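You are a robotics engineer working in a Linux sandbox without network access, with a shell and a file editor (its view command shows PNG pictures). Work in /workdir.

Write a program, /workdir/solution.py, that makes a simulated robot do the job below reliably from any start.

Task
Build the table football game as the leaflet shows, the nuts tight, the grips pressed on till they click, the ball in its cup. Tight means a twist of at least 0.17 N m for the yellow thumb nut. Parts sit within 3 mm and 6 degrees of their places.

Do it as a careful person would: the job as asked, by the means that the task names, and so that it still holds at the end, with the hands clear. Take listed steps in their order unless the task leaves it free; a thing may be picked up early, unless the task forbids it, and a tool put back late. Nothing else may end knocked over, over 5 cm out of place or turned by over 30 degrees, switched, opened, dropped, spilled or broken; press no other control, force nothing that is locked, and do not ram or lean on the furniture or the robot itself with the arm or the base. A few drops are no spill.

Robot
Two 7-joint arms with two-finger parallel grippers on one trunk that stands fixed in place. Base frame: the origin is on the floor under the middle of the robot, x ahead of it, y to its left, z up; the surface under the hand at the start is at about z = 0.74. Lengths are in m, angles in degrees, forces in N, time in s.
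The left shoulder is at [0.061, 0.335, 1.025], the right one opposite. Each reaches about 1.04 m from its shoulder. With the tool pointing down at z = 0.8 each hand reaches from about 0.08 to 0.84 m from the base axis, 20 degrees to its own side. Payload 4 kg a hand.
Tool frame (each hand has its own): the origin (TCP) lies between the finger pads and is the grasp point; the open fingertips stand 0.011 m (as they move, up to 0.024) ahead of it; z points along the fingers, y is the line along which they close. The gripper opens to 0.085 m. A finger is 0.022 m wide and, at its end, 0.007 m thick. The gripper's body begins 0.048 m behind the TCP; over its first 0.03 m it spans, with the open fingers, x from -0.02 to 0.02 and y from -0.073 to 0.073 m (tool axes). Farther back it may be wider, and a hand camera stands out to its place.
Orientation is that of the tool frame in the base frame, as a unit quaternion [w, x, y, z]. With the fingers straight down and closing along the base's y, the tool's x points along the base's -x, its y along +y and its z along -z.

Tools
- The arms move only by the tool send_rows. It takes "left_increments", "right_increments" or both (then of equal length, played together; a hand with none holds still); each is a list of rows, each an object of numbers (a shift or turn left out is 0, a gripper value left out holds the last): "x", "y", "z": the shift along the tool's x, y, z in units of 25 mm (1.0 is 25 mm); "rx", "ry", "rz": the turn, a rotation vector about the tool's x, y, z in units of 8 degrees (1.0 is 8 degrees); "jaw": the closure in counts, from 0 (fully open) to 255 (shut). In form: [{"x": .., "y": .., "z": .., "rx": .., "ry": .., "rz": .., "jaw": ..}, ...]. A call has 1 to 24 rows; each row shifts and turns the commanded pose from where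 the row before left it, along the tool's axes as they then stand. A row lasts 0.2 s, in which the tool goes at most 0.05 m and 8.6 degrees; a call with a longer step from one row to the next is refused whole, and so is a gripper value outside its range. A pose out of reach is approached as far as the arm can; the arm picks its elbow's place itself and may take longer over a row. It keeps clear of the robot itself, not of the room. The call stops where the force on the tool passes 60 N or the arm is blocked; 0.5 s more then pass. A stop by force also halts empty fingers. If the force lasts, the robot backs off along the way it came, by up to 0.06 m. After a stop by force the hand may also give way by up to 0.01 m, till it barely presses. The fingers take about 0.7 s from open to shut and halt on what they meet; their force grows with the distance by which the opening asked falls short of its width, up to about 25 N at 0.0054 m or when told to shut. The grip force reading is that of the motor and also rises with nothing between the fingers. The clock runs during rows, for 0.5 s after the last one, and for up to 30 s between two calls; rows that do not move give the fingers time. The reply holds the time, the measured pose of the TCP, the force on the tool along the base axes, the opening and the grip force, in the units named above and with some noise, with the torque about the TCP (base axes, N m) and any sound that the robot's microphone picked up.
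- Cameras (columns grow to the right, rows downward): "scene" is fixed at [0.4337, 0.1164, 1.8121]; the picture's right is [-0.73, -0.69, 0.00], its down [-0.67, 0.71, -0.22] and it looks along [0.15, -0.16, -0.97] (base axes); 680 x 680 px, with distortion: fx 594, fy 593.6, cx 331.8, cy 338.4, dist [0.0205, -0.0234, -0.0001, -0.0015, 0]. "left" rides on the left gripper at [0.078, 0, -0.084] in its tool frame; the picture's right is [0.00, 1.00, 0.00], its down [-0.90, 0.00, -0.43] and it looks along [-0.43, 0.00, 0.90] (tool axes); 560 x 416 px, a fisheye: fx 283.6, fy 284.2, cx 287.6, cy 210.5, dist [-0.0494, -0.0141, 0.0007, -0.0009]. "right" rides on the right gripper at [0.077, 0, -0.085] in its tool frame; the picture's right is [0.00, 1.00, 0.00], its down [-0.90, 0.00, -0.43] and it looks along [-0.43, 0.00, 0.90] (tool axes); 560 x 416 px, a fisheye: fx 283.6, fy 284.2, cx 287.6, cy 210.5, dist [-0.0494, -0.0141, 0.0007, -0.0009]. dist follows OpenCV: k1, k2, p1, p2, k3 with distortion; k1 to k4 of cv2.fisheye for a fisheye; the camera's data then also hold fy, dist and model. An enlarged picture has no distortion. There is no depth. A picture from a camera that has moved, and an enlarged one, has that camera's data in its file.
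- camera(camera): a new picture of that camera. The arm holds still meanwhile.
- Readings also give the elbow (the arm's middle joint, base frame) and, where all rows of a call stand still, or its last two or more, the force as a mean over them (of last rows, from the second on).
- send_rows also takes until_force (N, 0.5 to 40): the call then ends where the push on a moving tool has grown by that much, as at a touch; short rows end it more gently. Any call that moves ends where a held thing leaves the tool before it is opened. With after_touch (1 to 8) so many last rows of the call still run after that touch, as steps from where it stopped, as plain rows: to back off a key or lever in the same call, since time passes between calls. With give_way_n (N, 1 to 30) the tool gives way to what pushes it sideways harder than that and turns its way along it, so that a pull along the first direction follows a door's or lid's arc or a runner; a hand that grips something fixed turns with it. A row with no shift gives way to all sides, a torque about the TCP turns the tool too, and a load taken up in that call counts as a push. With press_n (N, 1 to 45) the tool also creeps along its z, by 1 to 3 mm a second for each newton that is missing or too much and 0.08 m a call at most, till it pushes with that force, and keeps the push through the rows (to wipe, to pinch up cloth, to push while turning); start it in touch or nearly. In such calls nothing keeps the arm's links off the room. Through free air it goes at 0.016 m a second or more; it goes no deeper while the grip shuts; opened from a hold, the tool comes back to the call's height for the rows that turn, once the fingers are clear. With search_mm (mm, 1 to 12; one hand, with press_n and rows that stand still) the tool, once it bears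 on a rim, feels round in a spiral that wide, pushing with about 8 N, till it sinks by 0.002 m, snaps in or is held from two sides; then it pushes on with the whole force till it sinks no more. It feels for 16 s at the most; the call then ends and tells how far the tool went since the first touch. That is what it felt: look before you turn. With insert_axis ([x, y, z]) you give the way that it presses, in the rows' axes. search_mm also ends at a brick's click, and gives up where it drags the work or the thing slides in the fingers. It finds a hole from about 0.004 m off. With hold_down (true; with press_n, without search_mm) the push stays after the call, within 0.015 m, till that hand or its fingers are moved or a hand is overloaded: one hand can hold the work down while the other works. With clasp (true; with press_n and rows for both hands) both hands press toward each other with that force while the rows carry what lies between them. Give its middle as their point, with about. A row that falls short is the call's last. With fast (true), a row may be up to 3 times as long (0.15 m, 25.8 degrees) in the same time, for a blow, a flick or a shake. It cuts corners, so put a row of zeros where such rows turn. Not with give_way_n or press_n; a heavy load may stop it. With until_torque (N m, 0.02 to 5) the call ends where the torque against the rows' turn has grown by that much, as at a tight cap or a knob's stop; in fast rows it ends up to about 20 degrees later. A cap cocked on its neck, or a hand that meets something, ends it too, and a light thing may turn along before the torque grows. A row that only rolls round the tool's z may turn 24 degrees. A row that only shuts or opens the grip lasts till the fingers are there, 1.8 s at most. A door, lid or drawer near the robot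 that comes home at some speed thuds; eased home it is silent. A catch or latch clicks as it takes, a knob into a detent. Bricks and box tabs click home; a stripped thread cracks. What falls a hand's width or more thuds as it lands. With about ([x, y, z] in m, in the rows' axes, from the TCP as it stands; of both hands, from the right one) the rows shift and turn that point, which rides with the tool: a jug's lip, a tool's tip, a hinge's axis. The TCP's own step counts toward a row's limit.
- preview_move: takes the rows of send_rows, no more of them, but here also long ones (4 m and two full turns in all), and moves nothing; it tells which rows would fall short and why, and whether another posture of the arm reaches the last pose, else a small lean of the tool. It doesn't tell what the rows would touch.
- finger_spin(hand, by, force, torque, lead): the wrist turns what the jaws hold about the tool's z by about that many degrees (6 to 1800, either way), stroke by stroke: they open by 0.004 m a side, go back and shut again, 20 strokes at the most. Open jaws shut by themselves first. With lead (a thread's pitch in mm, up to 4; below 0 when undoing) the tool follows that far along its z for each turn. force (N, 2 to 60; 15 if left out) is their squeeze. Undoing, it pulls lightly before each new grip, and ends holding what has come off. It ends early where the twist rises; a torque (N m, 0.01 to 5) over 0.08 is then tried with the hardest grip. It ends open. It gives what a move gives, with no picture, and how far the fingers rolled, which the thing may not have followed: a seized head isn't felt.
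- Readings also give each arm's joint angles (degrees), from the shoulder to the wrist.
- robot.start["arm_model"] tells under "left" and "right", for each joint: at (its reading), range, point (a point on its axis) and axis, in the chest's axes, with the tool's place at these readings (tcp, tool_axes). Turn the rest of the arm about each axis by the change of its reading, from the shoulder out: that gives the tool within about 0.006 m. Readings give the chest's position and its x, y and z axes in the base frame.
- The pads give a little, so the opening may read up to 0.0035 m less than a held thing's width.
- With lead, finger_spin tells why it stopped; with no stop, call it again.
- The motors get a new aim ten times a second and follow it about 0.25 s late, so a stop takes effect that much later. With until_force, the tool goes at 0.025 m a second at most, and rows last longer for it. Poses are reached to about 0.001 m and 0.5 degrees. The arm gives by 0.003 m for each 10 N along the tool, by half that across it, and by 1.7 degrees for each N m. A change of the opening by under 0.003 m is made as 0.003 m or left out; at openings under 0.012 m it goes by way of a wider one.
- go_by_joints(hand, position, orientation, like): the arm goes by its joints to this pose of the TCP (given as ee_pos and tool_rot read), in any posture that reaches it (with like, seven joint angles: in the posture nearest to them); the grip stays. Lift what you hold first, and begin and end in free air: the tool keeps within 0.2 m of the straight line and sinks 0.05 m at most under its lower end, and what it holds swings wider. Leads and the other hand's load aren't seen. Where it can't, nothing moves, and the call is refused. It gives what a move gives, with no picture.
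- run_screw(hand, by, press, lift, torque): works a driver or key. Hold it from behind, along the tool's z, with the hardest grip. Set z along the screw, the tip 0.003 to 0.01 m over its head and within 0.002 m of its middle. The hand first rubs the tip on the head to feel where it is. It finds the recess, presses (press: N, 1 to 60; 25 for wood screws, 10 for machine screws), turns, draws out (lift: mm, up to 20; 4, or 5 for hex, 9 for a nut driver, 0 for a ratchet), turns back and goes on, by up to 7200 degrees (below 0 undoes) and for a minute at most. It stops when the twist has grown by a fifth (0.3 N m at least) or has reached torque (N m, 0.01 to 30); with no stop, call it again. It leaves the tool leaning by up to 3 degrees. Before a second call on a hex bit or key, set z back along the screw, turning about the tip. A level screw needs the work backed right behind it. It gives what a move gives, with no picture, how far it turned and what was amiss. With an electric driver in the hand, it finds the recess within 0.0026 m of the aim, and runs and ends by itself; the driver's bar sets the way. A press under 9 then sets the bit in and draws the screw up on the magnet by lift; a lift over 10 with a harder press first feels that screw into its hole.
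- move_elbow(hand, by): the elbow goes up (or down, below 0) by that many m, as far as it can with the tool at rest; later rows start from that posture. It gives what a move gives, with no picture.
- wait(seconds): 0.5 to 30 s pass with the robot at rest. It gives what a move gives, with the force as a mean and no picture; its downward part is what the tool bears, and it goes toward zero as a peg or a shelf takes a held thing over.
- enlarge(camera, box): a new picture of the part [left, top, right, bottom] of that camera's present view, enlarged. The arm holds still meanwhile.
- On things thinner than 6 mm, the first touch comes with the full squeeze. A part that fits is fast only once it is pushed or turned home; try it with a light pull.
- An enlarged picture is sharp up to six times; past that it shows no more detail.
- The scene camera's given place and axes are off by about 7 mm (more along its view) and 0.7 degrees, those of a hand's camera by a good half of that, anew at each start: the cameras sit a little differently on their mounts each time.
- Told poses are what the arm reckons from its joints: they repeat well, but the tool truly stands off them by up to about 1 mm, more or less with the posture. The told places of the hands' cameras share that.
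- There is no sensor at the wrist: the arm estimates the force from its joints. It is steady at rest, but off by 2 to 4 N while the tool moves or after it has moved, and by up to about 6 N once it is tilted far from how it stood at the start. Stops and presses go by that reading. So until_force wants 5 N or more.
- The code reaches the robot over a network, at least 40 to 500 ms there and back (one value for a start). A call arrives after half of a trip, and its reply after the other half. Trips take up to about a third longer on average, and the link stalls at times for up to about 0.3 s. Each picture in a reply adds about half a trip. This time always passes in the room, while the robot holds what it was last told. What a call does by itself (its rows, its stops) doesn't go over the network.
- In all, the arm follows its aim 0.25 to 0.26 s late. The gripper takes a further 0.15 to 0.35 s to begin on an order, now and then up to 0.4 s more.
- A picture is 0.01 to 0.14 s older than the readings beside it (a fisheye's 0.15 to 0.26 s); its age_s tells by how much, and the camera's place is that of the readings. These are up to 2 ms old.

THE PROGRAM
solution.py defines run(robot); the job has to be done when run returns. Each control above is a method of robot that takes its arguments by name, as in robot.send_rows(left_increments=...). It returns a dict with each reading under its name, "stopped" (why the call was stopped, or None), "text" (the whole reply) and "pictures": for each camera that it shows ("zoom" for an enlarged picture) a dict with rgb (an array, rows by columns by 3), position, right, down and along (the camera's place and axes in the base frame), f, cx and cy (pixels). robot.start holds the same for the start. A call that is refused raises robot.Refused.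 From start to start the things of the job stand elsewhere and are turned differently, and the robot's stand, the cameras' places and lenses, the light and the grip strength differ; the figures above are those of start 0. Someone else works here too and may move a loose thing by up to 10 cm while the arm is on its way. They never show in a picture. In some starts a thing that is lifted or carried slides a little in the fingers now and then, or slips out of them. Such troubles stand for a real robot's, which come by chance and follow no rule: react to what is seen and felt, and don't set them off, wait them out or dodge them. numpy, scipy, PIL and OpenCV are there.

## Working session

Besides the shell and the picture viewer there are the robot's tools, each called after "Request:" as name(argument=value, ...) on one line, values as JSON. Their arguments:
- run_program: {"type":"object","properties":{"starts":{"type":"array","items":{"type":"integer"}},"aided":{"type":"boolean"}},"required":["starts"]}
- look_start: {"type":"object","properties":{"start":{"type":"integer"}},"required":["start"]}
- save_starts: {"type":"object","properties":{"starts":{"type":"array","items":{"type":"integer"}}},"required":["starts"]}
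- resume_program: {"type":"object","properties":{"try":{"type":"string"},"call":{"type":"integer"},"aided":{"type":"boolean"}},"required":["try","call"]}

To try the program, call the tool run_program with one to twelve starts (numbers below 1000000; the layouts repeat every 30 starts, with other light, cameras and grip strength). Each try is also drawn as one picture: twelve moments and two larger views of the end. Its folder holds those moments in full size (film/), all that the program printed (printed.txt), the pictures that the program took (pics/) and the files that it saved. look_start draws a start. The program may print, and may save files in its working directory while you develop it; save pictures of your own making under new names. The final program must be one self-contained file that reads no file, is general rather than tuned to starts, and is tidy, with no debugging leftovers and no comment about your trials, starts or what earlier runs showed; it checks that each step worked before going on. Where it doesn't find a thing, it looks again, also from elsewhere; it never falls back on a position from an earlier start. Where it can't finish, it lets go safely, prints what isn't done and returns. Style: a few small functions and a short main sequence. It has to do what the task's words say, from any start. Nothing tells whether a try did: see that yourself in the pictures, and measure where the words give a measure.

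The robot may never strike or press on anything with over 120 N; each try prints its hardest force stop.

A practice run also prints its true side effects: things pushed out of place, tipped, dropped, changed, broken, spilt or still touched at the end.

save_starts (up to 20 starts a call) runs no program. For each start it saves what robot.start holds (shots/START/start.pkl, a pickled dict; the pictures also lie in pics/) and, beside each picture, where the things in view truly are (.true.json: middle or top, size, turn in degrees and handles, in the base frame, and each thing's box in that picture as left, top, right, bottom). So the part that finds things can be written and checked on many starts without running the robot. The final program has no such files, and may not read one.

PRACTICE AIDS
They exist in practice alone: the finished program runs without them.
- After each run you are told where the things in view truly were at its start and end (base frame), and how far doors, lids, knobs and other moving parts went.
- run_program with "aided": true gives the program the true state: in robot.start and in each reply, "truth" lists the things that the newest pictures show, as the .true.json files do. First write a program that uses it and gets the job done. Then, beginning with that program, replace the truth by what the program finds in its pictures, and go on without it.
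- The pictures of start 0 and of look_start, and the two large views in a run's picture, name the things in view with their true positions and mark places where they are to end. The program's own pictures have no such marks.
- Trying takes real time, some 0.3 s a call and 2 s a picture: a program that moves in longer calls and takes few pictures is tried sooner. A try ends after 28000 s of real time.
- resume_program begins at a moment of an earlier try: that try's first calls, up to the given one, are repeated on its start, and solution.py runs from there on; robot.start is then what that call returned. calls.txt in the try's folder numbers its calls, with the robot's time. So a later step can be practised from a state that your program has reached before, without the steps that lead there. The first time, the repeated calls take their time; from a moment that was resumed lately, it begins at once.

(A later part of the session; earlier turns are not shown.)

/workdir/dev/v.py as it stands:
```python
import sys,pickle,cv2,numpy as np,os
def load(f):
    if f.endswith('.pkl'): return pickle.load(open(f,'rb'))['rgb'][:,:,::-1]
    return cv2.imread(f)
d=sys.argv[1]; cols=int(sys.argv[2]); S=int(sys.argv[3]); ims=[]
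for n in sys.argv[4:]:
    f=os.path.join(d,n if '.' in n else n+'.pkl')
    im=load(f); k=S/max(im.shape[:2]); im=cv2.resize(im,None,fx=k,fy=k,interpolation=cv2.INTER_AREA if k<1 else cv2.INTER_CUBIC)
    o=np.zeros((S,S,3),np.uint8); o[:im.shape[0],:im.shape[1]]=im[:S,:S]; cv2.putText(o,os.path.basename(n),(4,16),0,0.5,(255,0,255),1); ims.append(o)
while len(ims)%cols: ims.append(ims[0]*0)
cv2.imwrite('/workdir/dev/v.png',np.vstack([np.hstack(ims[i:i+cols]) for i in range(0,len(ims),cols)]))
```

Request:
run_program(starts=[0,5,16,17,18,21,26,8])

```text
start 0: the program ran to its end; ended at 81 s after 37 calls; force stops 0; side effects: none; picture: runs/008_start0/film.png
truly, at the start (base frame, m): football cabinet middle [0.683, -0.043, 0.784], turned -88.0 degrees; red defence rod middle [0.663, 0.234, 0.783], turned -90.0 degrees; blue attack rod middle [0.686, 0.194, 0.783], turned 90.0 degrees; red attack rod middle [0.663, 0.326, 0.783], turned -90.0 degrees; blue defence rod middle [0.686, 0.286, 0.783], turned 90.0 degrees; red goal middle [0.89, -0.215, 0.766], turned 156.0 degrees; red score bar middle [0.501, -0.505, 0.757], turned -135.0 degrees; top rail middle [0.464, -0.017, 0.746], turned 95.0 degrees; blue goal middle [0.548, -0.305, 0.766], turned 161.0 degrees; blue score bar middle [0.464, -0.246, 0.757], turned -31.0 degrees; top rail middle [0.533, -0.057, 0.746], turned -92.0 degrees; small ball middle [0.573, 0.26, 0.795], turned -90.0 degrees; red rod grip middle [0.788, -0.298, 0.749], turned -80.0 degrees; blue rod grip middle [0.712, -0.348, 0.749], turned 60.0 degrees; red rod grip middle [0.622, -0.45, 0.749], turned -70.0 degrees; blue rod grip middle [0.529, -0.41, 0.749], turned 81.0 degrees
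truly, at the end (base frame, m): football cabinet middle [0.683, -0.043, 0.784], turned -88.0 degrees; red defence rod middle [0.663, 0.234, 0.783], turned -90.0 degrees; blue attack rod middle [0.686, 0.194, 0.783], turned 90.0 degrees; red attack rod middle [0.663, 0.326, 0.783], turned -90.0 degrees; blue defence rod middle [0.686, 0.286, 0.783], turned 90.0 degrees; red goal middle [0.89, -0.215, 0.766], turned 156.0 degrees; red score bar middle [0.501, -0.505, 0.757], turned -135.0 degrees; top rail middle [0.464, -0.017, 0.746], turned 95.0 degrees; blue goal middle [0.548, -0.305, 0.766], turned 161.0 degrees; blue score bar middle [0.464, -0.246, 0.757], turned -31.0 degrees; top rail middle [0.533, -0.057, 0.746], turned -92.0 degrees; small ball middle [0.573, 0.26, 0.795], turned -90.0 degrees; red rod grip middle [0.788, -0.298, 0.749], turned -80.0 degrees; blue rod grip middle [0.712, -0.348, 0.749], turned 60.0 degrees; red rod grip middle [0.622, -0.45, 0.749], turned -70.0 degrees; blue rod grip middle [0.529, -0.41, 0.749], turned 81.0 degrees
 r [0.5994 0.0305 0.9495] off [-0.6  0.5 -0.5] 0.3deg F [0.1 0.  2.1] T [-0.13, 0.05, 0.01] o 0.0853 0.1 J [  39   53   16   41  -12   87 -149] None t 28.3
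 r [0.6001 0.0295 0.9503] off [ 0.1 -0.5  0.3] 0.2deg F [-0.2  0.   0.8] T [-0.02, 0.0, -0.03] o 0.0853 0.1 J [ 33  53  -3  40   2  87 -64] None t 32.4
 r [0.5998 0.0299 0.9493] off [-0.2 -0.1 -0.7] 0.3deg F [-0.2 -1.3  0.8] T [-0.05, 0.04, 0.07] o 0.0853 0.1 J [ 28  54 -18  40  14  87  20] None t 36.6
 r [ 0.6196 -0.12    0.9499] off [-0.4  0.  -0.1] 0.2deg F [-0.3  0.5  2.1] T [-0.13, 0.01, 0.01] o 0.0853 0.1 J [  7  47 -31  58  23  80  86] None t 39.9
 l [0.6008 0.0292 0.95  ] off [ 0.8 -0.8  0. ] 0.3deg F [ 1.   2.6 -0.8] T [-0.29, 0.2, 0.09] o 0.0853 0.2 J [  36   47   16   53  -12   81 -143] None t 64.6
 l [0.5998 0.0295 0.9501] off [-0.2 -0.5  0.1] 0.2deg F [-0.1  1.1  0. ] T [-0.24, 0.09, 0.11] o 0.0853 0.0 J [ 28  47  -2  52   2  81 -60] None t 68.7
 l [0.6002 0.0296 0.95  ] off [ 0.2 -0.4  0. ] 0.4deg F [-0.1  1.6 -0.5] T [-0.26, -0.03, 0.09] o 0.0853 0.0 J [ 20  49 -22  52  17  82  22] None t 72.7
 l [0.6196 0.18   0.9505] off [-0.4  0.   0.5] 0.3deg F [-0.1  2.2  0. ] T [-0.33, 0.1, 0.03] o 0.0853 0.0 J [ -1  46 -36  63  26  78  89] None t 75.9

start 5: the program ran to its end; ended at 73 s after 37 calls; force stops 0; side effects: none; picture: runs/008_start5/film.png
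truly, at the start (base frame, m): football cabinet middle [0.71, 0.066, 0.784], turned -89.0 degrees; red defence rod middle [0.664, 0.334, 0.783], turned -90.0 degrees; blue attack rod middle [0.686, 0.294, 0.783], turned 90.0 degrees; red attack rod middle [0.664, 0.426, 0.783], turned -90.0 degrees; blue defence rod middle [0.686, 0.386, 0.783], turned 90.0 degrees; red goal middle [0.651, -0.177, 0.766], turned 123.0 degrees; red score bar middle [0.55, -0.468, 0.757], turned -74.0 degrees; top rail middle [0.479, 0.033, 0.746], turned -90.0 degrees; blue goal middle [0.84, -0.167, 0.766], turned 92.0 degrees; blue score bar middle [0.585, -0.248, 0.757], turned 86.0 degrees; top rail middle [0.561, 0.063, 0.746], turned -89.0 degrees; small ball middle [0.573, 0.36, 0.795], turned -90.0 degrees; red rod grip middle [0.796, -0.232, 0.749], turned -75.0 degrees; blue rod grip middle [0.742, -0.296, 0.749], turned 112.0 degrees; red rod grip middle [0.671, -0.31, 0.749], turned -69.0 degrees; blue rod grip middle [0.464, -0.314, 0.749], turned 62.0 degrees
truly, at the end (base frame, m): football cabinet middle [0.71, 0.066, 0.784], turned -89.0 degrees; red defence rod middle [0.664, 0.334, 0.783], turned -90.0 degrees; blue attack rod middle [0.686, 0.294, 0.783], turned 90.0 degrees; red attack rod middle [0.664, 0.426, 0.783], turned -90.0 degrees; blue defence rod middle [0.686, 0.386, 0.783], turned 90.0 degrees; red goal middle [0.651, -0.177, 0.766], turned 123.0 degrees; red score bar middle [0.55, -0.468, 0.757], turned -74.0 degrees; top rail middle [0.479, 0.033, 0.746], turned -90.0 degrees; blue goal middle [0.84, -0.167, 0.766], turned 92.0 degrees; blue score bar middle [0.585, -0.248, 0.757], turned 86.0 degrees; top rail middle [0.561, 0.063, 0.746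], turned -89.0 degrees; small ball middle [0.573, 0.36, 0.795], turned -90.0 degrees; red rod grip middle [0.796, -0.232, 0.749], turned -75.0 degrees; blue rod grip middle [0.742, -0.296, 0.749], turned 112.0 degrees; red rod grip middle [0.671, -0.31, 0.749], turned -69.0 degrees; blue rod grip middle [0.464, -0.314, 0.749], turned 62.0 degrees
 r [0.5998 0.0303 0.9502] off [-0.2  0.3  0.2] 0.3deg F [1.  0.4 0.6] T [0.05, 0.0, -0.1] o 0.0851 0.0 J [  39   53   16   42  -13   87 -148] None t 28.6
 r [0.6001 0.0299 0.9499] off [ 0.1 -0.1 -0.1] 0.2deg F [-0.9  0.9  0.3] T [-0.11, -0.23, 0.04] o 0.0851 0.1 J [ 33  53  -2  40   2  87 -64] None t 32.0
 r [0.5999 0.0302 0.9499] off [-0.1  0.2 -0.1] 0.2deg F [-0.1  1.6 -1.5] T [-0.18, -0.11, 0.03] o 0.0851 0.0 J [ 28  54 -17  40  14  88  20] None t 35.5
 r [ 0.6196 -0.1198  0.9499] off [-0.4  0.2 -0.1] 0.2deg F [-1.   0.6 -0.3] T [0.03, -0.2, -0.1] o 0.0851 0.0 J [  7  47 -32  58  23  80  86] None t 38.1
 l [0.6001 0.0292 0.9501] off [ 0.1 -0.8  0.1] 0.1deg F [ 0.7 -0.9  0.2] T [0.2, 0.18, 0.05] o 0.0851 0.1 J [  36   47   16   53  -12   81 -143] None t 59.3
 l [0.5999 0.0292 0.9501] off [-0.1 -0.8  0.1] 0.3deg F [-0.2 -0.4  0.1] T [0.16, -0.06, 0.1] o 0.0851 0.1 J [ 28  47  -3  52   2  81 -60] None t 62.7
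 l [0.5996 0.029  0.9502] off [-0.4 -1.   0.2] 0.4deg F [-1.1 -0.4  0.2] T [0.05, -0.17, 0.08] o 0.0851 0.1 J [ 21  49 -21  52  16  82  22] None t 66.2
 l [0.6197 0.1792 0.95  ] off [-0.3 -0.8  0. ] 0.2deg F [-0.4 -1.4 -0.2] T [0.07, 0.0, 0.06] o 0.0851 0.1 J [ -1  46 -36  63  26  78  89] None t 68.8

start 16: the program ran to its end; ended at 82 s after 37 calls; force stops 0; side effects: none; picture: runs/008_start16/film.png
truly, at the start (base frame, m): football cabinet middle [0.78, 0.023, 0.784], turned -85.0 degrees; red defence rod middle [0.714, 0.334, 0.783], turned -90.0 degrees; blue attack rod middle [0.736, 0.294, 0.783], turned 90.0 degrees; red attack rod middle [0.714, 0.426, 0.783], turned -90.0 degrees; blue defence rod middle [0.736, 0.386, 0.783], turned 90.0 degrees; red goal middle [0.703, -0.446, 0.766], turned -114.0 degrees; red score bar middle [0.543, -0.194, 0.757], turned 2.0 degrees; top rail middle [0.533, 0.066, 0.746], turned -90.0 degrees; blue goal middle [0.863, -0.25, 0.766], turned 129.0 degrees; blue score bar middle [0.593, -0.197, 0.757], turned 16.0 degrees; top rail middle [0.585, 0.101, 0.746], turned -86.0 degrees; small ball middle [0.623, 0.36, 0.795], turned -90.0 degrees; red rod grip middle [0.764, -0.215, 0.749], turned -90.0 degrees; blue rod grip middle [0.706, -0.321, 0.749], turned 57.0 degrees; red rod grip middle [0.597, -0.288, 0.749], turned -91.0 degrees; blue rod grip middle [0.514, -0.314, 0.749], turned 95.0 degrees
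truly, at the end (base frame, m): football cabinet middle [0.78, 0.023, 0.784], turned -85.0 degrees; red defence rod middle [0.714, 0.334, 0.783], turned -90.0 degrees; blue attack rod middle [0.736, 0.294, 0.783], turned 90.0 degrees; red attack rod middle [0.714, 0.426, 0.783], turned -90.0 degrees; blue defence rod middle [0.736, 0.386, 0.783], turned 90.0 degrees; red goal middle [0.703, -0.446, 0.766], turned -114.0 degrees; red score bar middle [0.543, -0.194, 0.757], turned 2.0 degrees; top rail middle [0.533, 0.066, 0.746], turned -90.0 degrees; blue goal middle [0.863, -0.25, 0.766], turned 129.0 degrees; blue score bar middle [0.593, -0.197, 0.757], turned 16.0 degrees; top rail middle [0.585, 0.101, 0.746], turned -86.0 degrees; small ball middle [0.623, 0.36, 0.795], turned -90.0 degrees; red rod grip middle [0.764, -0.215, 0.749], turned -90.0 degrees; blue rod grip middle [0.706, -0.321, 0.749], turned 57.0 degrees; red rod grip middle [0.597, -0.288, 0.749], turned -91.0 degrees; blue rod grip middle [0.514, -0.314, 0.749], turned 95.0 degrees
 r [0.6    0.0301 0.95  ] off [0.  0.1 0. ] 0.3deg F [ 0.8  0.3 -0.9] T [0.08, -0.12, 0.01] o 0.0853 0.1 J [  39   53   16   41  -12   87 -148] None t 31.5
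 r [0.5999 0.03   0.9496] off [-0.1  0.  -0.4] 0.2deg F [-1.9 -0.4  0.2] T [0.08, -0.4, -0.1] o 0.0853 0.0 J [ 33  53  -2  40   2  87 -65] None t 35.4
 r [0.5998 0.0301 0.9501] off [-0.2  0.1  0.1] 0.4deg F [-1.1 -0.6 -1. ] T [-0.03, -0.18, -0.07] o 0.0853 0.0 J [ 28  54 -18  40  14  87  20] None t 39.3
 r [ 0.6195 -0.1201  0.9503] off [-0.5 -0.1  0.3] 0.2deg F [ 0.  -0.4 -0.9] T [0.08, 0.14, -0.24] o 0.0853 0.0 J [  7  47 -31  58  22  80  86] None t 42.4
 l [0.6    0.029  0.9493] off [ 0.  -1.  -0.7] 0.2deg F [ 1.1 -1.5  0.4] T [0.25, 0.24, -0.03] o 0.0853 0.2 J [  36   47   17   53  -12   81 -142] None t 66.3
 l [0.5999 0.0293 0.9498] off [-0.1 -0.7 -0.2] 0.1deg F [ 1.8  1.5 -0.3] T [-0.22, 0.31, -0.08] o 0.0853 0.0 J [ 28  47  -2  52   1  80 -60] None t 70.2
 l [0.6004 0.0293 0.9498] off [ 0.4 -0.7 -0.2] 0.4deg F [ 1.   1.3 -0.6] T [-0.26, 0.13, 0.08] o 0.0853 0.0 J [ 21  49 -22  52  16  81  22] None t 74.1
 l [0.6198 0.1794 0.9503] off [-0.2 -0.6  0.3] 0.3deg F [-1.1  0.9 -1.5] T [-0.03, -0.13, -0.03] o 0.0853 0.0 J [ -1  46 -36  64  25  78  89] None t 77.3

start 17: the program ran to its end; ended at 77 s after 37 calls; force stops 0; side effects: none; picture: runs/008_start17/film.png
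truly, at the start (base frame, m): football cabinet middle [0.756, 0.083, 0.784], turned 93.0 degrees; red defence rod middle [0.663, 0.334, 0.783], turned -90.0 degrees; blue attack rod middle [0.686, 0.294, 0.783], turned 90.0 degrees; red attack rod middle [0.663, 0.426, 0.783], turned -90.0 degrees; blue defence rod middle [0.686, 0.386, 0.783], turned 90.0 degrees; red goal middle [0.536, -0.388, 0.766], turned -95.0 degrees; red score bar middle [0.533, -0.197, 0.757], turned 8.0 degrees; top rail middle [0.579, 0.115, 0.746], turned -82.0 degrees; blue goal middle [0.684, -0.21, 0.766], turned -71.0 degrees; blue score bar middle [0.853, -0.185, 0.757], turned 157.0 degrees; top rail middle [0.467, 0.387, 0.746], turned -92.0 degrees; small ball middle [0.573, 0.36, 0.795], turned -90.0 degrees; red rod grip middle [0.709, -0.289, 0.749], turned -72.0 degrees; blue rod grip middle [0.632, -0.294, 0.749], turned 87.0 degrees; red rod grip middle [0.472, -0.216, 0.749], turned -79.0 degrees; blue rod grip middle [0.503, -0.298, 0.749], turned 74.0 degrees
truly, at the end (base frame, m): football cabinet middle [0.756, 0.083, 0.784], turned 93.0 degrees; red defence rod middle [0.663, 0.334, 0.783], turned -90.0 degrees; blue attack rod middle [0.686, 0.294, 0.783], turned 90.0 degrees; red attack rod middle [0.663, 0.426, 0.783], turned -90.0 degrees; blue defence rod middle [0.686, 0.386, 0.783], turned 90.0 degrees; red goal middle [0.536, -0.388, 0.766], turned -95.0 degrees; red score bar middle [0.533, -0.197, 0.757], turned 8.0 degrees; top rail middle [0.579, 0.115, 0.746], turned -82.0 degrees; blue goal middle [0.684, -0.21, 0.766], turned -71.0 degrees; blue score bar middle [0.853, -0.185, 0.757], turned 157.0 degrees; top rail middle [0.467, 0.387,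 0.746], turned -92.0 degrees; small ball middle [0.573, 0.36, 0.795], turned -90.0 degrees; red rod grip middle [0.709, -0.289, 0.749], turned -72.0 degrees; blue rod grip middle [0.632, -0.294, 0.749], turned 87.0 degrees; red rod grip middle [0.472, -0.216, 0.749], turned -79.0 degrees; blue rod grip middle [0.503, -0.298, 0.749], turned 74.0 degrees
 r [0.5998 0.0308 0.9502] off [-0.2  0.8  0.2] 0.3deg F [ 0.  -1.3  0.7] T [0.2, -0.06, 0.1] o 0.0851 0.0 J [  38   53   14   41  -11   87 -149] None t 29.4
 r [0.6003 0.0303 0.9503] off [0.3 0.3 0.3] 0.2deg F [ 0.8 -0.8 -0.3] T [0.14, 0.18, 0.19] o 0.0851 0.1 J [ 33  53  -2  40   1  87 -64] None t 33.0
 r [0.6    0.0304 0.9499] off [ 0.   0.4 -0.1] 0.2deg F [-0.7  0.6  0.5] T [-0.06, -0.12, 0.16] o 0.0851 0.1 J [ 28  54 -19  40  16  88  20] None t 36.7
 r [ 0.6197 -0.1204  0.9499] off [-0.3 -0.4 -0.1] 0.3deg F [ 0.6 -0.2 -0.1] T [-0.03, 0.12, 0.11] o 0.0851 0.1 J [  7  48 -32  58  24  80  86] None t 39.5
 l [0.5999 0.0291 0.95  ] off [-0.1 -0.9  0. ] 0.3deg F [ 0.7 -0.6  1.6] T [0.11, -0.01, 0.02] o 0.0851 0.1 J [  36   47   17   53  -13   81 -142] None t 62.0
 l [0.6003 0.0296 0.9497] off [ 0.3 -0.4 -0.3] 0.2deg F [0.2 0.2 1.1] T [0.02, 0.0, 0.16] o 0.0851 0.1 J [ 28  47  -3  52   2  81 -60] None t 65.7
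 l [0.5996 0.029  0.9496] off [-0.4 -1.  -0.4] 0.4deg F [ 0.6 -0.9  1.7] T [0.18, 0.11, 0.29] o 0.0851 0.1 J [ 21  49 -21  52  16  81  22] None t 69.4
 l [0.6202 0.1798 0.9498] off [ 0.2 -0.2 -0.2] 0.3deg F [ 0.4 -0.1  2. ] T [0.14, 0.05, 0.04] o 0.0851 0.2 J [ -2  46 -37  63  26  78  88] None t 72.2

start 18: the program ran to its end; ended at 72 s after 37 calls; force stops 0; side effects: none; picture: runs/008_start18/film.png
truly, at the start (base frame, m): football cabinet middle [0.706, 0.074, 0.784], turned -180.0 degrees; red defence rod middle [0.664, 0.334, 0.783], turned -90.0 degrees; blue attack rod middle [0.686, 0.294, 0.783], turned 90.0 degrees; red attack rod middle [0.664, 0.426, 0.783], turned -90.0 degrees; blue defence rod middle [0.686, 0.386, 0.783], turned 90.0 degrees; red goal middle [0.837, -0.235, 0.766], turned 1.0 degrees; red score bar middle [0.61, -0.185, 0.757], turned -31.0 degrees; top rail middle [0.486, 0.051, 0.746], turned -84.0 degrees; blue goal middle [0.671, -0.473, 0.766], turned 138.0 degrees; blue score bar middle [0.49, -0.186, 0.757], turned 7.0 degrees; top rail middle [0.437, 0.034, 0.746], turned 90.0 degrees; small ball middle [0.573, 0.36, 0.795], turned -90.0 degrees; red rod grip middle [0.725, -0.272, 0.749], turned -85.0 degrees; blue rod grip middle [0.638, -0.329, 0.749], turned 127.0 degrees; red rod grip middle [0.566, -0.318, 0.749], turned -66.0 degrees; blue rod grip middle [0.464, -0.302, 0.749], turned 93.0 degrees
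truly, at the end (base frame, m): football cabinet middle [0.706, 0.074, 0.784], turned -180.0 degrees; red defence rod middle [0.664, 0.334, 0.783], turned -90.0 degrees; blue attack rod middle [0.686, 0.294, 0.783], turned 90.0 degrees; red attack rod middle [0.664, 0.426, 0.783], turned -90.0 degrees; blue defence rod middle [0.686, 0.386, 0.783], turned 90.0 degrees; red goal middle [0.837, -0.235, 0.766], turned 1.0 degrees; red score bar middle [0.61, -0.185, 0.757], turned -31.0 degrees; top rail middle [0.486, 0.051, 0.746], turned -84.0 degrees; blue goal middle [0.671, -0.473, 0.766], turned 138.0 degrees; blue score bar middle [0.49, -0.186, 0.757], turned 7.0 degrees; top rail middle [0.437, 0.034, 0.746], turned 90.0 degrees; small ball middle [0.573, 0.36, 0.795], turned -90.0 degrees; red rod grip middle [0.725, -0.272, 0.749], turned -85.0 degrees; blue rod grip middle [0.638, -0.329, 0.749], turned 127.0 degrees; red rod grip middle [0.566, -0.318, 0.749], turned -66.0 degrees; blue rod grip middle [0.464, -0.302, 0.749], turned 93.0 degrees
 r [0.6001 0.03   0.9499] off [ 0.1  0.  -0.1] 0.2deg F [-1.1 -2.1  1.3] T [0.25, -0.11, -0.02] o 0.0853 0.0 J [  38   53   14   42  -12   87 -149] None t 26.6
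 r [0.5998 0.0298 0.9495] off [-0.2 -0.2 -0.5] 0.2deg F [-0.2  0.   0.7] T [0.01, 0.04, -0.1] o 0.0853 0.0 J [ 33  53  -1  41   1  86 -64] None t 30.1
 r [0.5999 0.0299 0.9495] off [-0.1 -0.1 -0.5] 0.3deg F [-0.8 -0.4  1.4] T [0.04, -0.08, -0.02] o 0.0853 0.0 J [ 28  54 -17  40  14  87  20] None t 33.7
 r [ 0.62   -0.1208  0.95  ] off [ 0.  -0.8  0. ] 0.4deg F [0.  0.3 1.8] T [-0.01, 0.16, -0.03] o 0.0853 0.1 J [  7  47 -32  59  23  79  86] None t 36.5
 l [0.6    0.0292 0.9498] off [ 0.  -0.8 -0.2] 0.3deg F [-0.1 -1.   0.9] T [0.13, -0.08, 0.0] o 0.0853 0.0 J [  36   47   17   53  -12   81 -142] None t 58.3
 l [0.6001 0.0295 0.9499] off [ 0.1 -0.5 -0.1] 0.1deg F [-2.3 -0.4  1.7] T [-0.11, -0.32, -0.13] o 0.0853 0.0 J [ 28  47  -4  52   3  80 -60] None t 61.9
 l [0.5999 0.0295 0.9502] off [-0.1 -0.5  0.2] 0.2deg F [ 0.5 -0.5  0.4] T [0.01, 0.08, -0.05] o 0.0853 0.1 J [ 21  49 -22  52  16  82  22] None t 65.4
 l [0.6193 0.1792 0.9498] off [-0.7 -0.8 -0.2] 0.3deg F [ 0.4 -1.6  0.6] T [0.12, -0.09, -0.05] o 0.0853 0.1 J [ -1  45 -35  64  25  78  89] None t 68.2

start 21: the program ran to its end; ended at 77 s after 37 calls; force stops 0; side effects: none; picture: runs/008_start21/film.png
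truly, at the start (base frame, m): football cabinet middle [0.727, 0.101, 0.784], turned 84.0 degrees; red defence rod middle [0.663, 0.384, 0.783], turned -90.0 degrees; blue attack rod middle [0.686, 0.344, 0.783], turned 90.0 degrees; red attack rod middle [0.663, 0.476, 0.783], turned -90.0 degrees; blue defence rod middle [0.686, 0.436, 0.783], turned 90.0 degrees; red goal middle [0.836, -0.284, 0.766], turned 70.0 degrees; red score bar middle [0.56, 0.046, 0.757], turned 170.0 degrees; top rail middle [0.455, 0.135, 0.746], turned -92.0 degrees; blue goal middle [0.688, -0.336, 0.766], turned -82.0 degrees; blue score bar middle [0.495, -0.135, 0.757], turned 17.0 degrees; top rail middle [0.511, 0.107, 0.746], turned -90.0 degrees; small ball middle [0.573, 0.41, 0.795], turned -90.0 degrees; red rod grip middle [0.74, -0.267, 0.749], turned -63.0 degrees; blue rod grip middle [0.674, -0.16, 0.749], turned 60.0 degrees; red rod grip middle [0.601, -0.227, 0.749], turned -64.0 degrees; blue rod grip middle [0.525, -0.255, 0.749], turned 83.0 degrees
truly, at the end (base frame, m): football cabinet middle [0.727, 0.101, 0.784], turned 84.0 degrees; red defence rod middle [0.663, 0.384, 0.783], turned -90.0 degrees; blue attack rod middle [0.686, 0.344, 0.783], turned 90.0 degrees; red attack rod middle [0.663, 0.476, 0.783], turned -90.0 degrees; blue defence rod middle [0.686, 0.436, 0.783], turned 90.0 degrees; red goal middle [0.836, -0.284, 0.766], turned 70.0 degrees; red score bar middle [0.56, 0.046, 0.757], turned 170.0 degrees; top rail middle [0.455, 0.135, 0.746], turned -92.0 degrees; blue goal middle [0.688, -0.336, 0.766], turned -82.0 degrees; blue score bar middle [0.495, -0.135, 0.757], turned 17.0 degrees; top rail middle [0.511, 0.107, 0.746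], turned -90.0 degrees; small ball middle [0.573, 0.41, 0.795], turned -90.0 degrees; red rod grip middle [0.74, -0.267, 0.749], turned -63.0 degrees; blue rod grip middle [0.674, -0.16, 0.749], turned 60.0 degrees; red rod grip middle [0.601, -0.227, 0.749], turned -64.0 degrees; blue rod grip middle [0.525, -0.255, 0.749], turned 83.0 degrees
 r [0.6    0.0303 0.9495] off [ 0.   0.3 -0.5] 0.2deg F [-1.8 -0.6  0.1] T [-0.01, -0.3, 0.1] o 0.0852 0.1 J [  38   53   15   42  -12   86 -149] None t 29.8
 r [0.5999 0.0301 0.9496] off [-0.1  0.1 -0.4] 0.2deg F [ 0.3 -0.5  1.6] T [0.03, 0.05, 0.16] o 0.0852 0.1 J [ 33  53  -1  40   1  87 -64] None t 33.5
 r [0.5998 0.0302 0.9499] off [-0.2  0.2 -0.1] 0.1deg F [-1.  -1.   0.8] T [0.02, -0.12, 0.15] o 0.0852 0.1 J [ 28  54 -17  40  14  87  21] None t 37.2
 r [ 0.6192 -0.1203  0.9494] off [-0.8 -0.3 -0.6] 0.1deg F [-1.5 -1.2  0.9] T [0.08, -0.14, 0.11] o 0.0852 0.0 J [  7  47 -32  58  23  80  86] None t 40.2
 l [0.5998 0.0294 0.9503] off [-0.2 -0.6  0.3] 0.3deg F [ 1.   0.8 -0.1] T [0.02, 0.12, 0.02] o 0.0852 0.1 J [  36   47   17   53  -12   81 -142] None t 62.7
 l [0.6001 0.0297 0.9503] off [ 0.1 -0.3  0.3] 0.1deg F [-0.4  1.6 -0.4] T [-0.23, -0.04, -0.03] o 0.0852 0.1 J [ 28  47  -4  52   3  80 -60] None t 66.5
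 l [0.6001 0.0296 0.9501] off [ 0.1 -0.4  0.1] 0.3deg F [-0.6  1.8  0.1] T [-0.43, 0.19, -0.02] o 0.0852 0.1 J [ 21  49 -22  52  17  82  22] None t 70.2
 l [0.6197 0.1796 0.9501] off [-0.3 -0.4  0.1] 0.1deg F [-0.9 -0.6  0.6] T [0.05, -0.02, 0.01] o 0.0852 0.1 J [ -1  46 -36  63  25  78  89] None t 73.0

start 26: the program ran to its end; ended at 79 s after 37 calls; force stops 0; side effects: none; picture: runs/008_start26/film.png
truly, at the start (base frame, m): football cabinet middle [0.734, 0.005, 0.784], turned -97.0 degrees; red defence rod middle [0.663, 0.284, 0.783], turned -90.0 degrees; blue attack rod middle [0.686, 0.244, 0.783], turned 90.0 degrees; red attack rod middle [0.663, 0.376, 0.783], turned -90.0 degrees; blue defence rod middle [0.686, 0.336, 0.783], turned 90.0 degrees; red goal middle [0.531, -0.542, 0.766], turned 146.0 degrees; red score bar middle [0.428, -0.314, 0.757], turned -177.0 degrees; top rail middle [0.565, 0.059, 0.746], turned -89.0 degrees; blue goal middle [0.779, -0.281, 0.766], turned -83.0 degrees; blue score bar middle [0.652, -0.264, 0.757], turned -47.0 degrees; top rail middle [0.521, -0.057, 0.746], turned 91.0 degrees; small ball middle [0.573, 0.31, 0.795], turned -90.0 degrees; red rod grip middle [0.779, -0.348, 0.749], turned -118.0 degrees; blue rod grip middle [0.636, -0.381, 0.749], turned 91.0 degrees; red rod grip middle [0.537, -0.288, 0.749], turned -66.0 degrees; blue rod grip middle [0.511, -0.352, 0.749], turned 88.0 degrees
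truly, at the end (base frame, m): football cabinet middle [0.734, 0.005, 0.784], turned -97.0 degrees; red defence rod middle [0.663, 0.284, 0.783], turned -90.0 degrees; blue attack rod middle [0.686, 0.244, 0.783], turned 90.0 degrees; red attack rod middle [0.663, 0.376, 0.783], turned -90.0 degrees; blue defence rod middle [0.686, 0.336, 0.783], turned 90.0 degrees; red goal middle [0.531, -0.542, 0.766], turned 146.0 degrees; red score bar middle [0.428, -0.314, 0.757], turned -177.0 degrees; top rail middle [0.565, 0.059, 0.746], turned -89.0 degrees; blue goal middle [0.779, -0.281, 0.766], turned -83.0 degrees; blue score bar middle [0.652, -0.264, 0.757], turned -47.0 degrees; top rail middle [0.521, -0.057, 0.746], turned 91.0 degrees; small ball middle [0.573, 0.31, 0.795], turned -90.0 degrees; red rod grip middle [0.779, -0.348, 0.749], turned -118.0 degrees; blue rod grip middle [0.636, -0.381, 0.749], turned 91.0 degrees; red rod grip middle [0.537, -0.288, 0.749], turned -66.0 degrees; blue rod grip middle [0.511, -0.352, 0.749], turned 88.0 degrees
 r [0.6    0.03   0.9499] off [ 0.   0.  -0.1] 0.2deg F [ 0.7 -2.1  1.7] T [0.13, 0.15, 0.04] o 0.0853 0.0 J [  39   53   16   41  -12   87 -148] None t 30.7
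 r [0.5999 0.0301 0.9497] off [-0.1  0.1 -0.3] 0.2deg F [1.  1.7 1.3] T [-0.1, 0.35, -0.03] o 0.0853 0.2 J [ 34  53   0  40   0  87 -64] None t 34.5
 r [0.5997 0.0296 0.95  ] off [-0.3 -0.4  0. ] 0.3deg F [-1.1  0.4  2.1] T [-0.12, -0.09, -0.26] o 0.0853 0.2 J [ 28  54 -18  41  15  87  20] None t 38.2
 r [ 0.62   -0.1205  0.9499] off [ 0.  -0.5 -0.1] 0.3deg F [ 0.2 -0.6  1.4] T [-0.01, 0.21, -0.07] o 0.0853 0.1 J [  7  47 -31  58  23  80  86] None t 41.2
 l [0.6    0.0298 0.9502] off [ 0.  -0.2  0.2] 0.2deg F [ 0.9 -0.2 -1.8] T [0.15, -0.04, 0.2] o 0.0853 0.1 J [  36   47   17   53  -13   81 -142] None t 64.4
 l [0.6002 0.0294 0.9494] off [ 0.2 -0.6 -0.6] 0.3deg F [ 0.8  0.5 -0.3] T [-0.06, -0.03, 0.08] o 0.0853 0.0 J [ 28  47  -3  52   2  81 -60] None t 68.2
 l [0.6002 0.0292 0.9499] off [ 0.2 -0.8 -0.1] 0.4deg F [ 1.4 -0.4 -0.3] T [0.2, 0.04, 0.26] o 0.0853 0.1 J [ 21  49 -21  52  16  82  22] None t 72.0
 l [0.6201 0.1798 0.9499] off [ 0.1 -0.2 -0.1] 0.2deg F [0.6 1.  1.7] T [0.0, 0.05, 0.02] o 0.0853 0.1 J [ -2  46 -37  63  26  78  89] None t 74.9

start 8: the program ran to its end; ended at 79 s after 37 calls; force stops 0; side effects: none; picture: runs/008_start8/film.png
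truly, at the start (base frame, m): football cabinet middle [0.715, 0.151, 0.784], turned -68.0 degrees; red defence rod middle [0.663, 0.434, 0.783], turned -90.0 degrees; blue attack rod middle [0.686, 0.394, 0.783], turned 90.0 degrees; red attack rod middle [0.663, 0.526, 0.783], turned -90.0 degrees; blue defence rod middle [0.686, 0.486, 0.783], turned 90.0 degrees; red goal middle [0.593, -0.119, 0.766], turned 159.0 degrees; red score bar middle [0.651, -0.407, 0.757], turned 31.0 degrees; top rail middle [0.462, 0.202, 0.746], turned 89.0 degrees; blue goal middle [0.848, -0.181, 0.766], turned 149.0 degrees; blue score bar middle [0.819, -0.309, 0.757], turned 71.0 degrees; top rail middle [0.517, 0.179, 0.746], turned -91.0 degrees; small ball middle [0.573, 0.46, 0.795], turned -90.0 degrees; red rod grip middle [0.726, -0.111, 0.749], turned -127.0 degrees; blue rod grip middle [0.733, -0.192, 0.749], turned 103.0 degrees; red rod grip middle [0.474, -0.142, 0.749], turned -118.0 degrees; blue rod grip middle [0.545, -0.22, 0.749], turned 119.0 degrees
truly, at the end (base frame, m): football cabinet middle [0.715, 0.151, 0.784], turned -68.0 degrees; red defence rod middle [0.663, 0.434, 0.783], turned -90.0 degrees; blue attack rod middle [0.686, 0.394, 0.783], turned 90.0 degrees; red attack rod middle [0.663, 0.526, 0.783], turned -90.0 degrees; blue defence rod middle [0.686, 0.486, 0.783], turned 90.0 degrees; red goal middle [0.593, -0.119, 0.766], turned 159.0 degrees; red score bar middle [0.651, -0.407, 0.757], turned 31.0 degrees; top rail middle [0.462, 0.202, 0.746], turned 89.0 degrees; blue goal middle [0.848, -0.181, 0.766], turned 149.0 degrees; blue score bar middle [0.819, -0.309, 0.757], turned 71.0 degrees; top rail middle [0.517, 0.179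, 0.746], turned -91.0 degrees; small ball middle [0.573, 0.46, 0.795], turned -90.0 degrees; red rod grip middle [0.726, -0.111, 0.749], turned -127.0 degrees; blue rod grip middle [0.733, -0.192, 0.749], turned 103.0 degrees; red rod grip middle [0.474, -0.142, 0.749], turned -118.0 degrees; blue rod grip middle [0.545, -0.22, 0.749], turned 119.0 degrees
 r [0.5997 0.03   0.9497] off [-0.3  0.  -0.3] 0.2deg F [0.6 0.1 0.7] T [-0.08, 0.21, 0.1] o 0.0852 0.1 J [  38   53   14   42  -12   86 -149] None t 30.7
 r [0.5997 0.0301 0.9502] off [-0.3  0.1  0.2] 0.0deg F [ 1.  -0.3  0.4] T [-0.08, 0.11, 0.15] o 0.0852 0.1 J [ 33  53  -1  41   1  86 -64] None t 34.5
 r [0.5999 0.0301 0.95  ] off [-0.1  0.1  0. ] 0.4deg F [-0.5 -0.8  0.7] T [0.01, 0.12, 0.25] o 0.0852 0.0 J [ 28  54 -17  40  14  87  20] None t 38.2
 r [ 0.6196 -0.1199  0.95  ] off [-0.4  0.1  0. ] 0.2deg F [ 0.6 -0.1  0.8] T [-0.01, 0.11, 0.2] o 0.0852 0.2 J [  7  47 -32  58  23  80  86] None t 41.1
 l [0.5995 0.029  0.9497] off [-0.5 -1.  -0.3] 0.3deg F [ 0.8 -0.6 -1.3] T [0.1, 0.02, -0.02] o 0.0852 0.1 J [  36   47   17   54  -12   81 -142] None t 63.9
 l [0.6004 0.0296 0.9502] off [ 0.4 -0.4  0.2] 0.1deg F [ 1.  -1.4  0.3] T [0.1, 0.01, 0.01] o 0.0852 0.0 J [ 28  47  -3  52   2  81 -60] None t 67.7
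 l [0.6001 0.0294 0.9502] off [ 0.1 -0.6  0.2] 0.2deg F [ 0.9 -0.5 -0.1] T [-0.03, -0.04, 0.0] o 0.0852 0.0 J [ 20  49 -22  52  16  82  23] None t 71.4
 l [0.6202 0.1799 0.9503] off [ 0.2 -0.1  0.3] 0.2deg F [ 0.  -1.2  0.4] T [0.15, -0.18, 0.0] o 0.0852 0.1 J [ -2  46 -36  63  26  78  89] None t 74.4
```

```bash
cd /workdir; ls runs; python3 dev/v.py runs/$(ls runs | grep start16) 4 400 right_s0 right_s1 right_s2 right_s3 left_s0 left_s1 left_s2 left_s3 right_c0 right_c1 right_c2 right_c3
```

```text
002_start1
004_start1
005_start1
006_start23
007_start23
008_start0
008_start16
008_start17
008_start18
008_start21
008_start26
008_start5
008_start8
```

```bash
cd /workdir && ls && ls dev runs && wc -l dev/*.py
```

```text
dev
pics
runs
shots
solution.py
start0
dev:
a_base.py
b_vision.py
c_models.py
d1.py
d2.py
d3.py
d4.py
d5.py
dbg.py
dims.py
e1.py
e2.py
e3.py
e4.py
lib0.py
m0.png
m1.png
mont.py
mountL23.pkl
mountR23.pkl
rect.py
v.png
v.py

runs:
002_start1
004_start1
005_start1
006_start23
007_start23
008_start0
008_start16
008_start17
008_start18
008_start21
008_start26
008_start5
008_start8
  165 dev/a_base.py
  149 dev/b_vision.py
   26 dev/c_models.py
   24 dev/d1.py
   59 dev/d2.py
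   35 dev/d3.py
   23 dev/d4.py
   25 dev/d5.py
   13 dev/dbg.py
   59 dev/dims.py
   13 dev/e1.py
   48 dev/e2.py
   29 dev/e3.py
   13 dev/e4.py
   52 dev/lib0.py
   15 dev/mont.py
   33 dev/rect.py
   11 dev/v.py
  792 total
```

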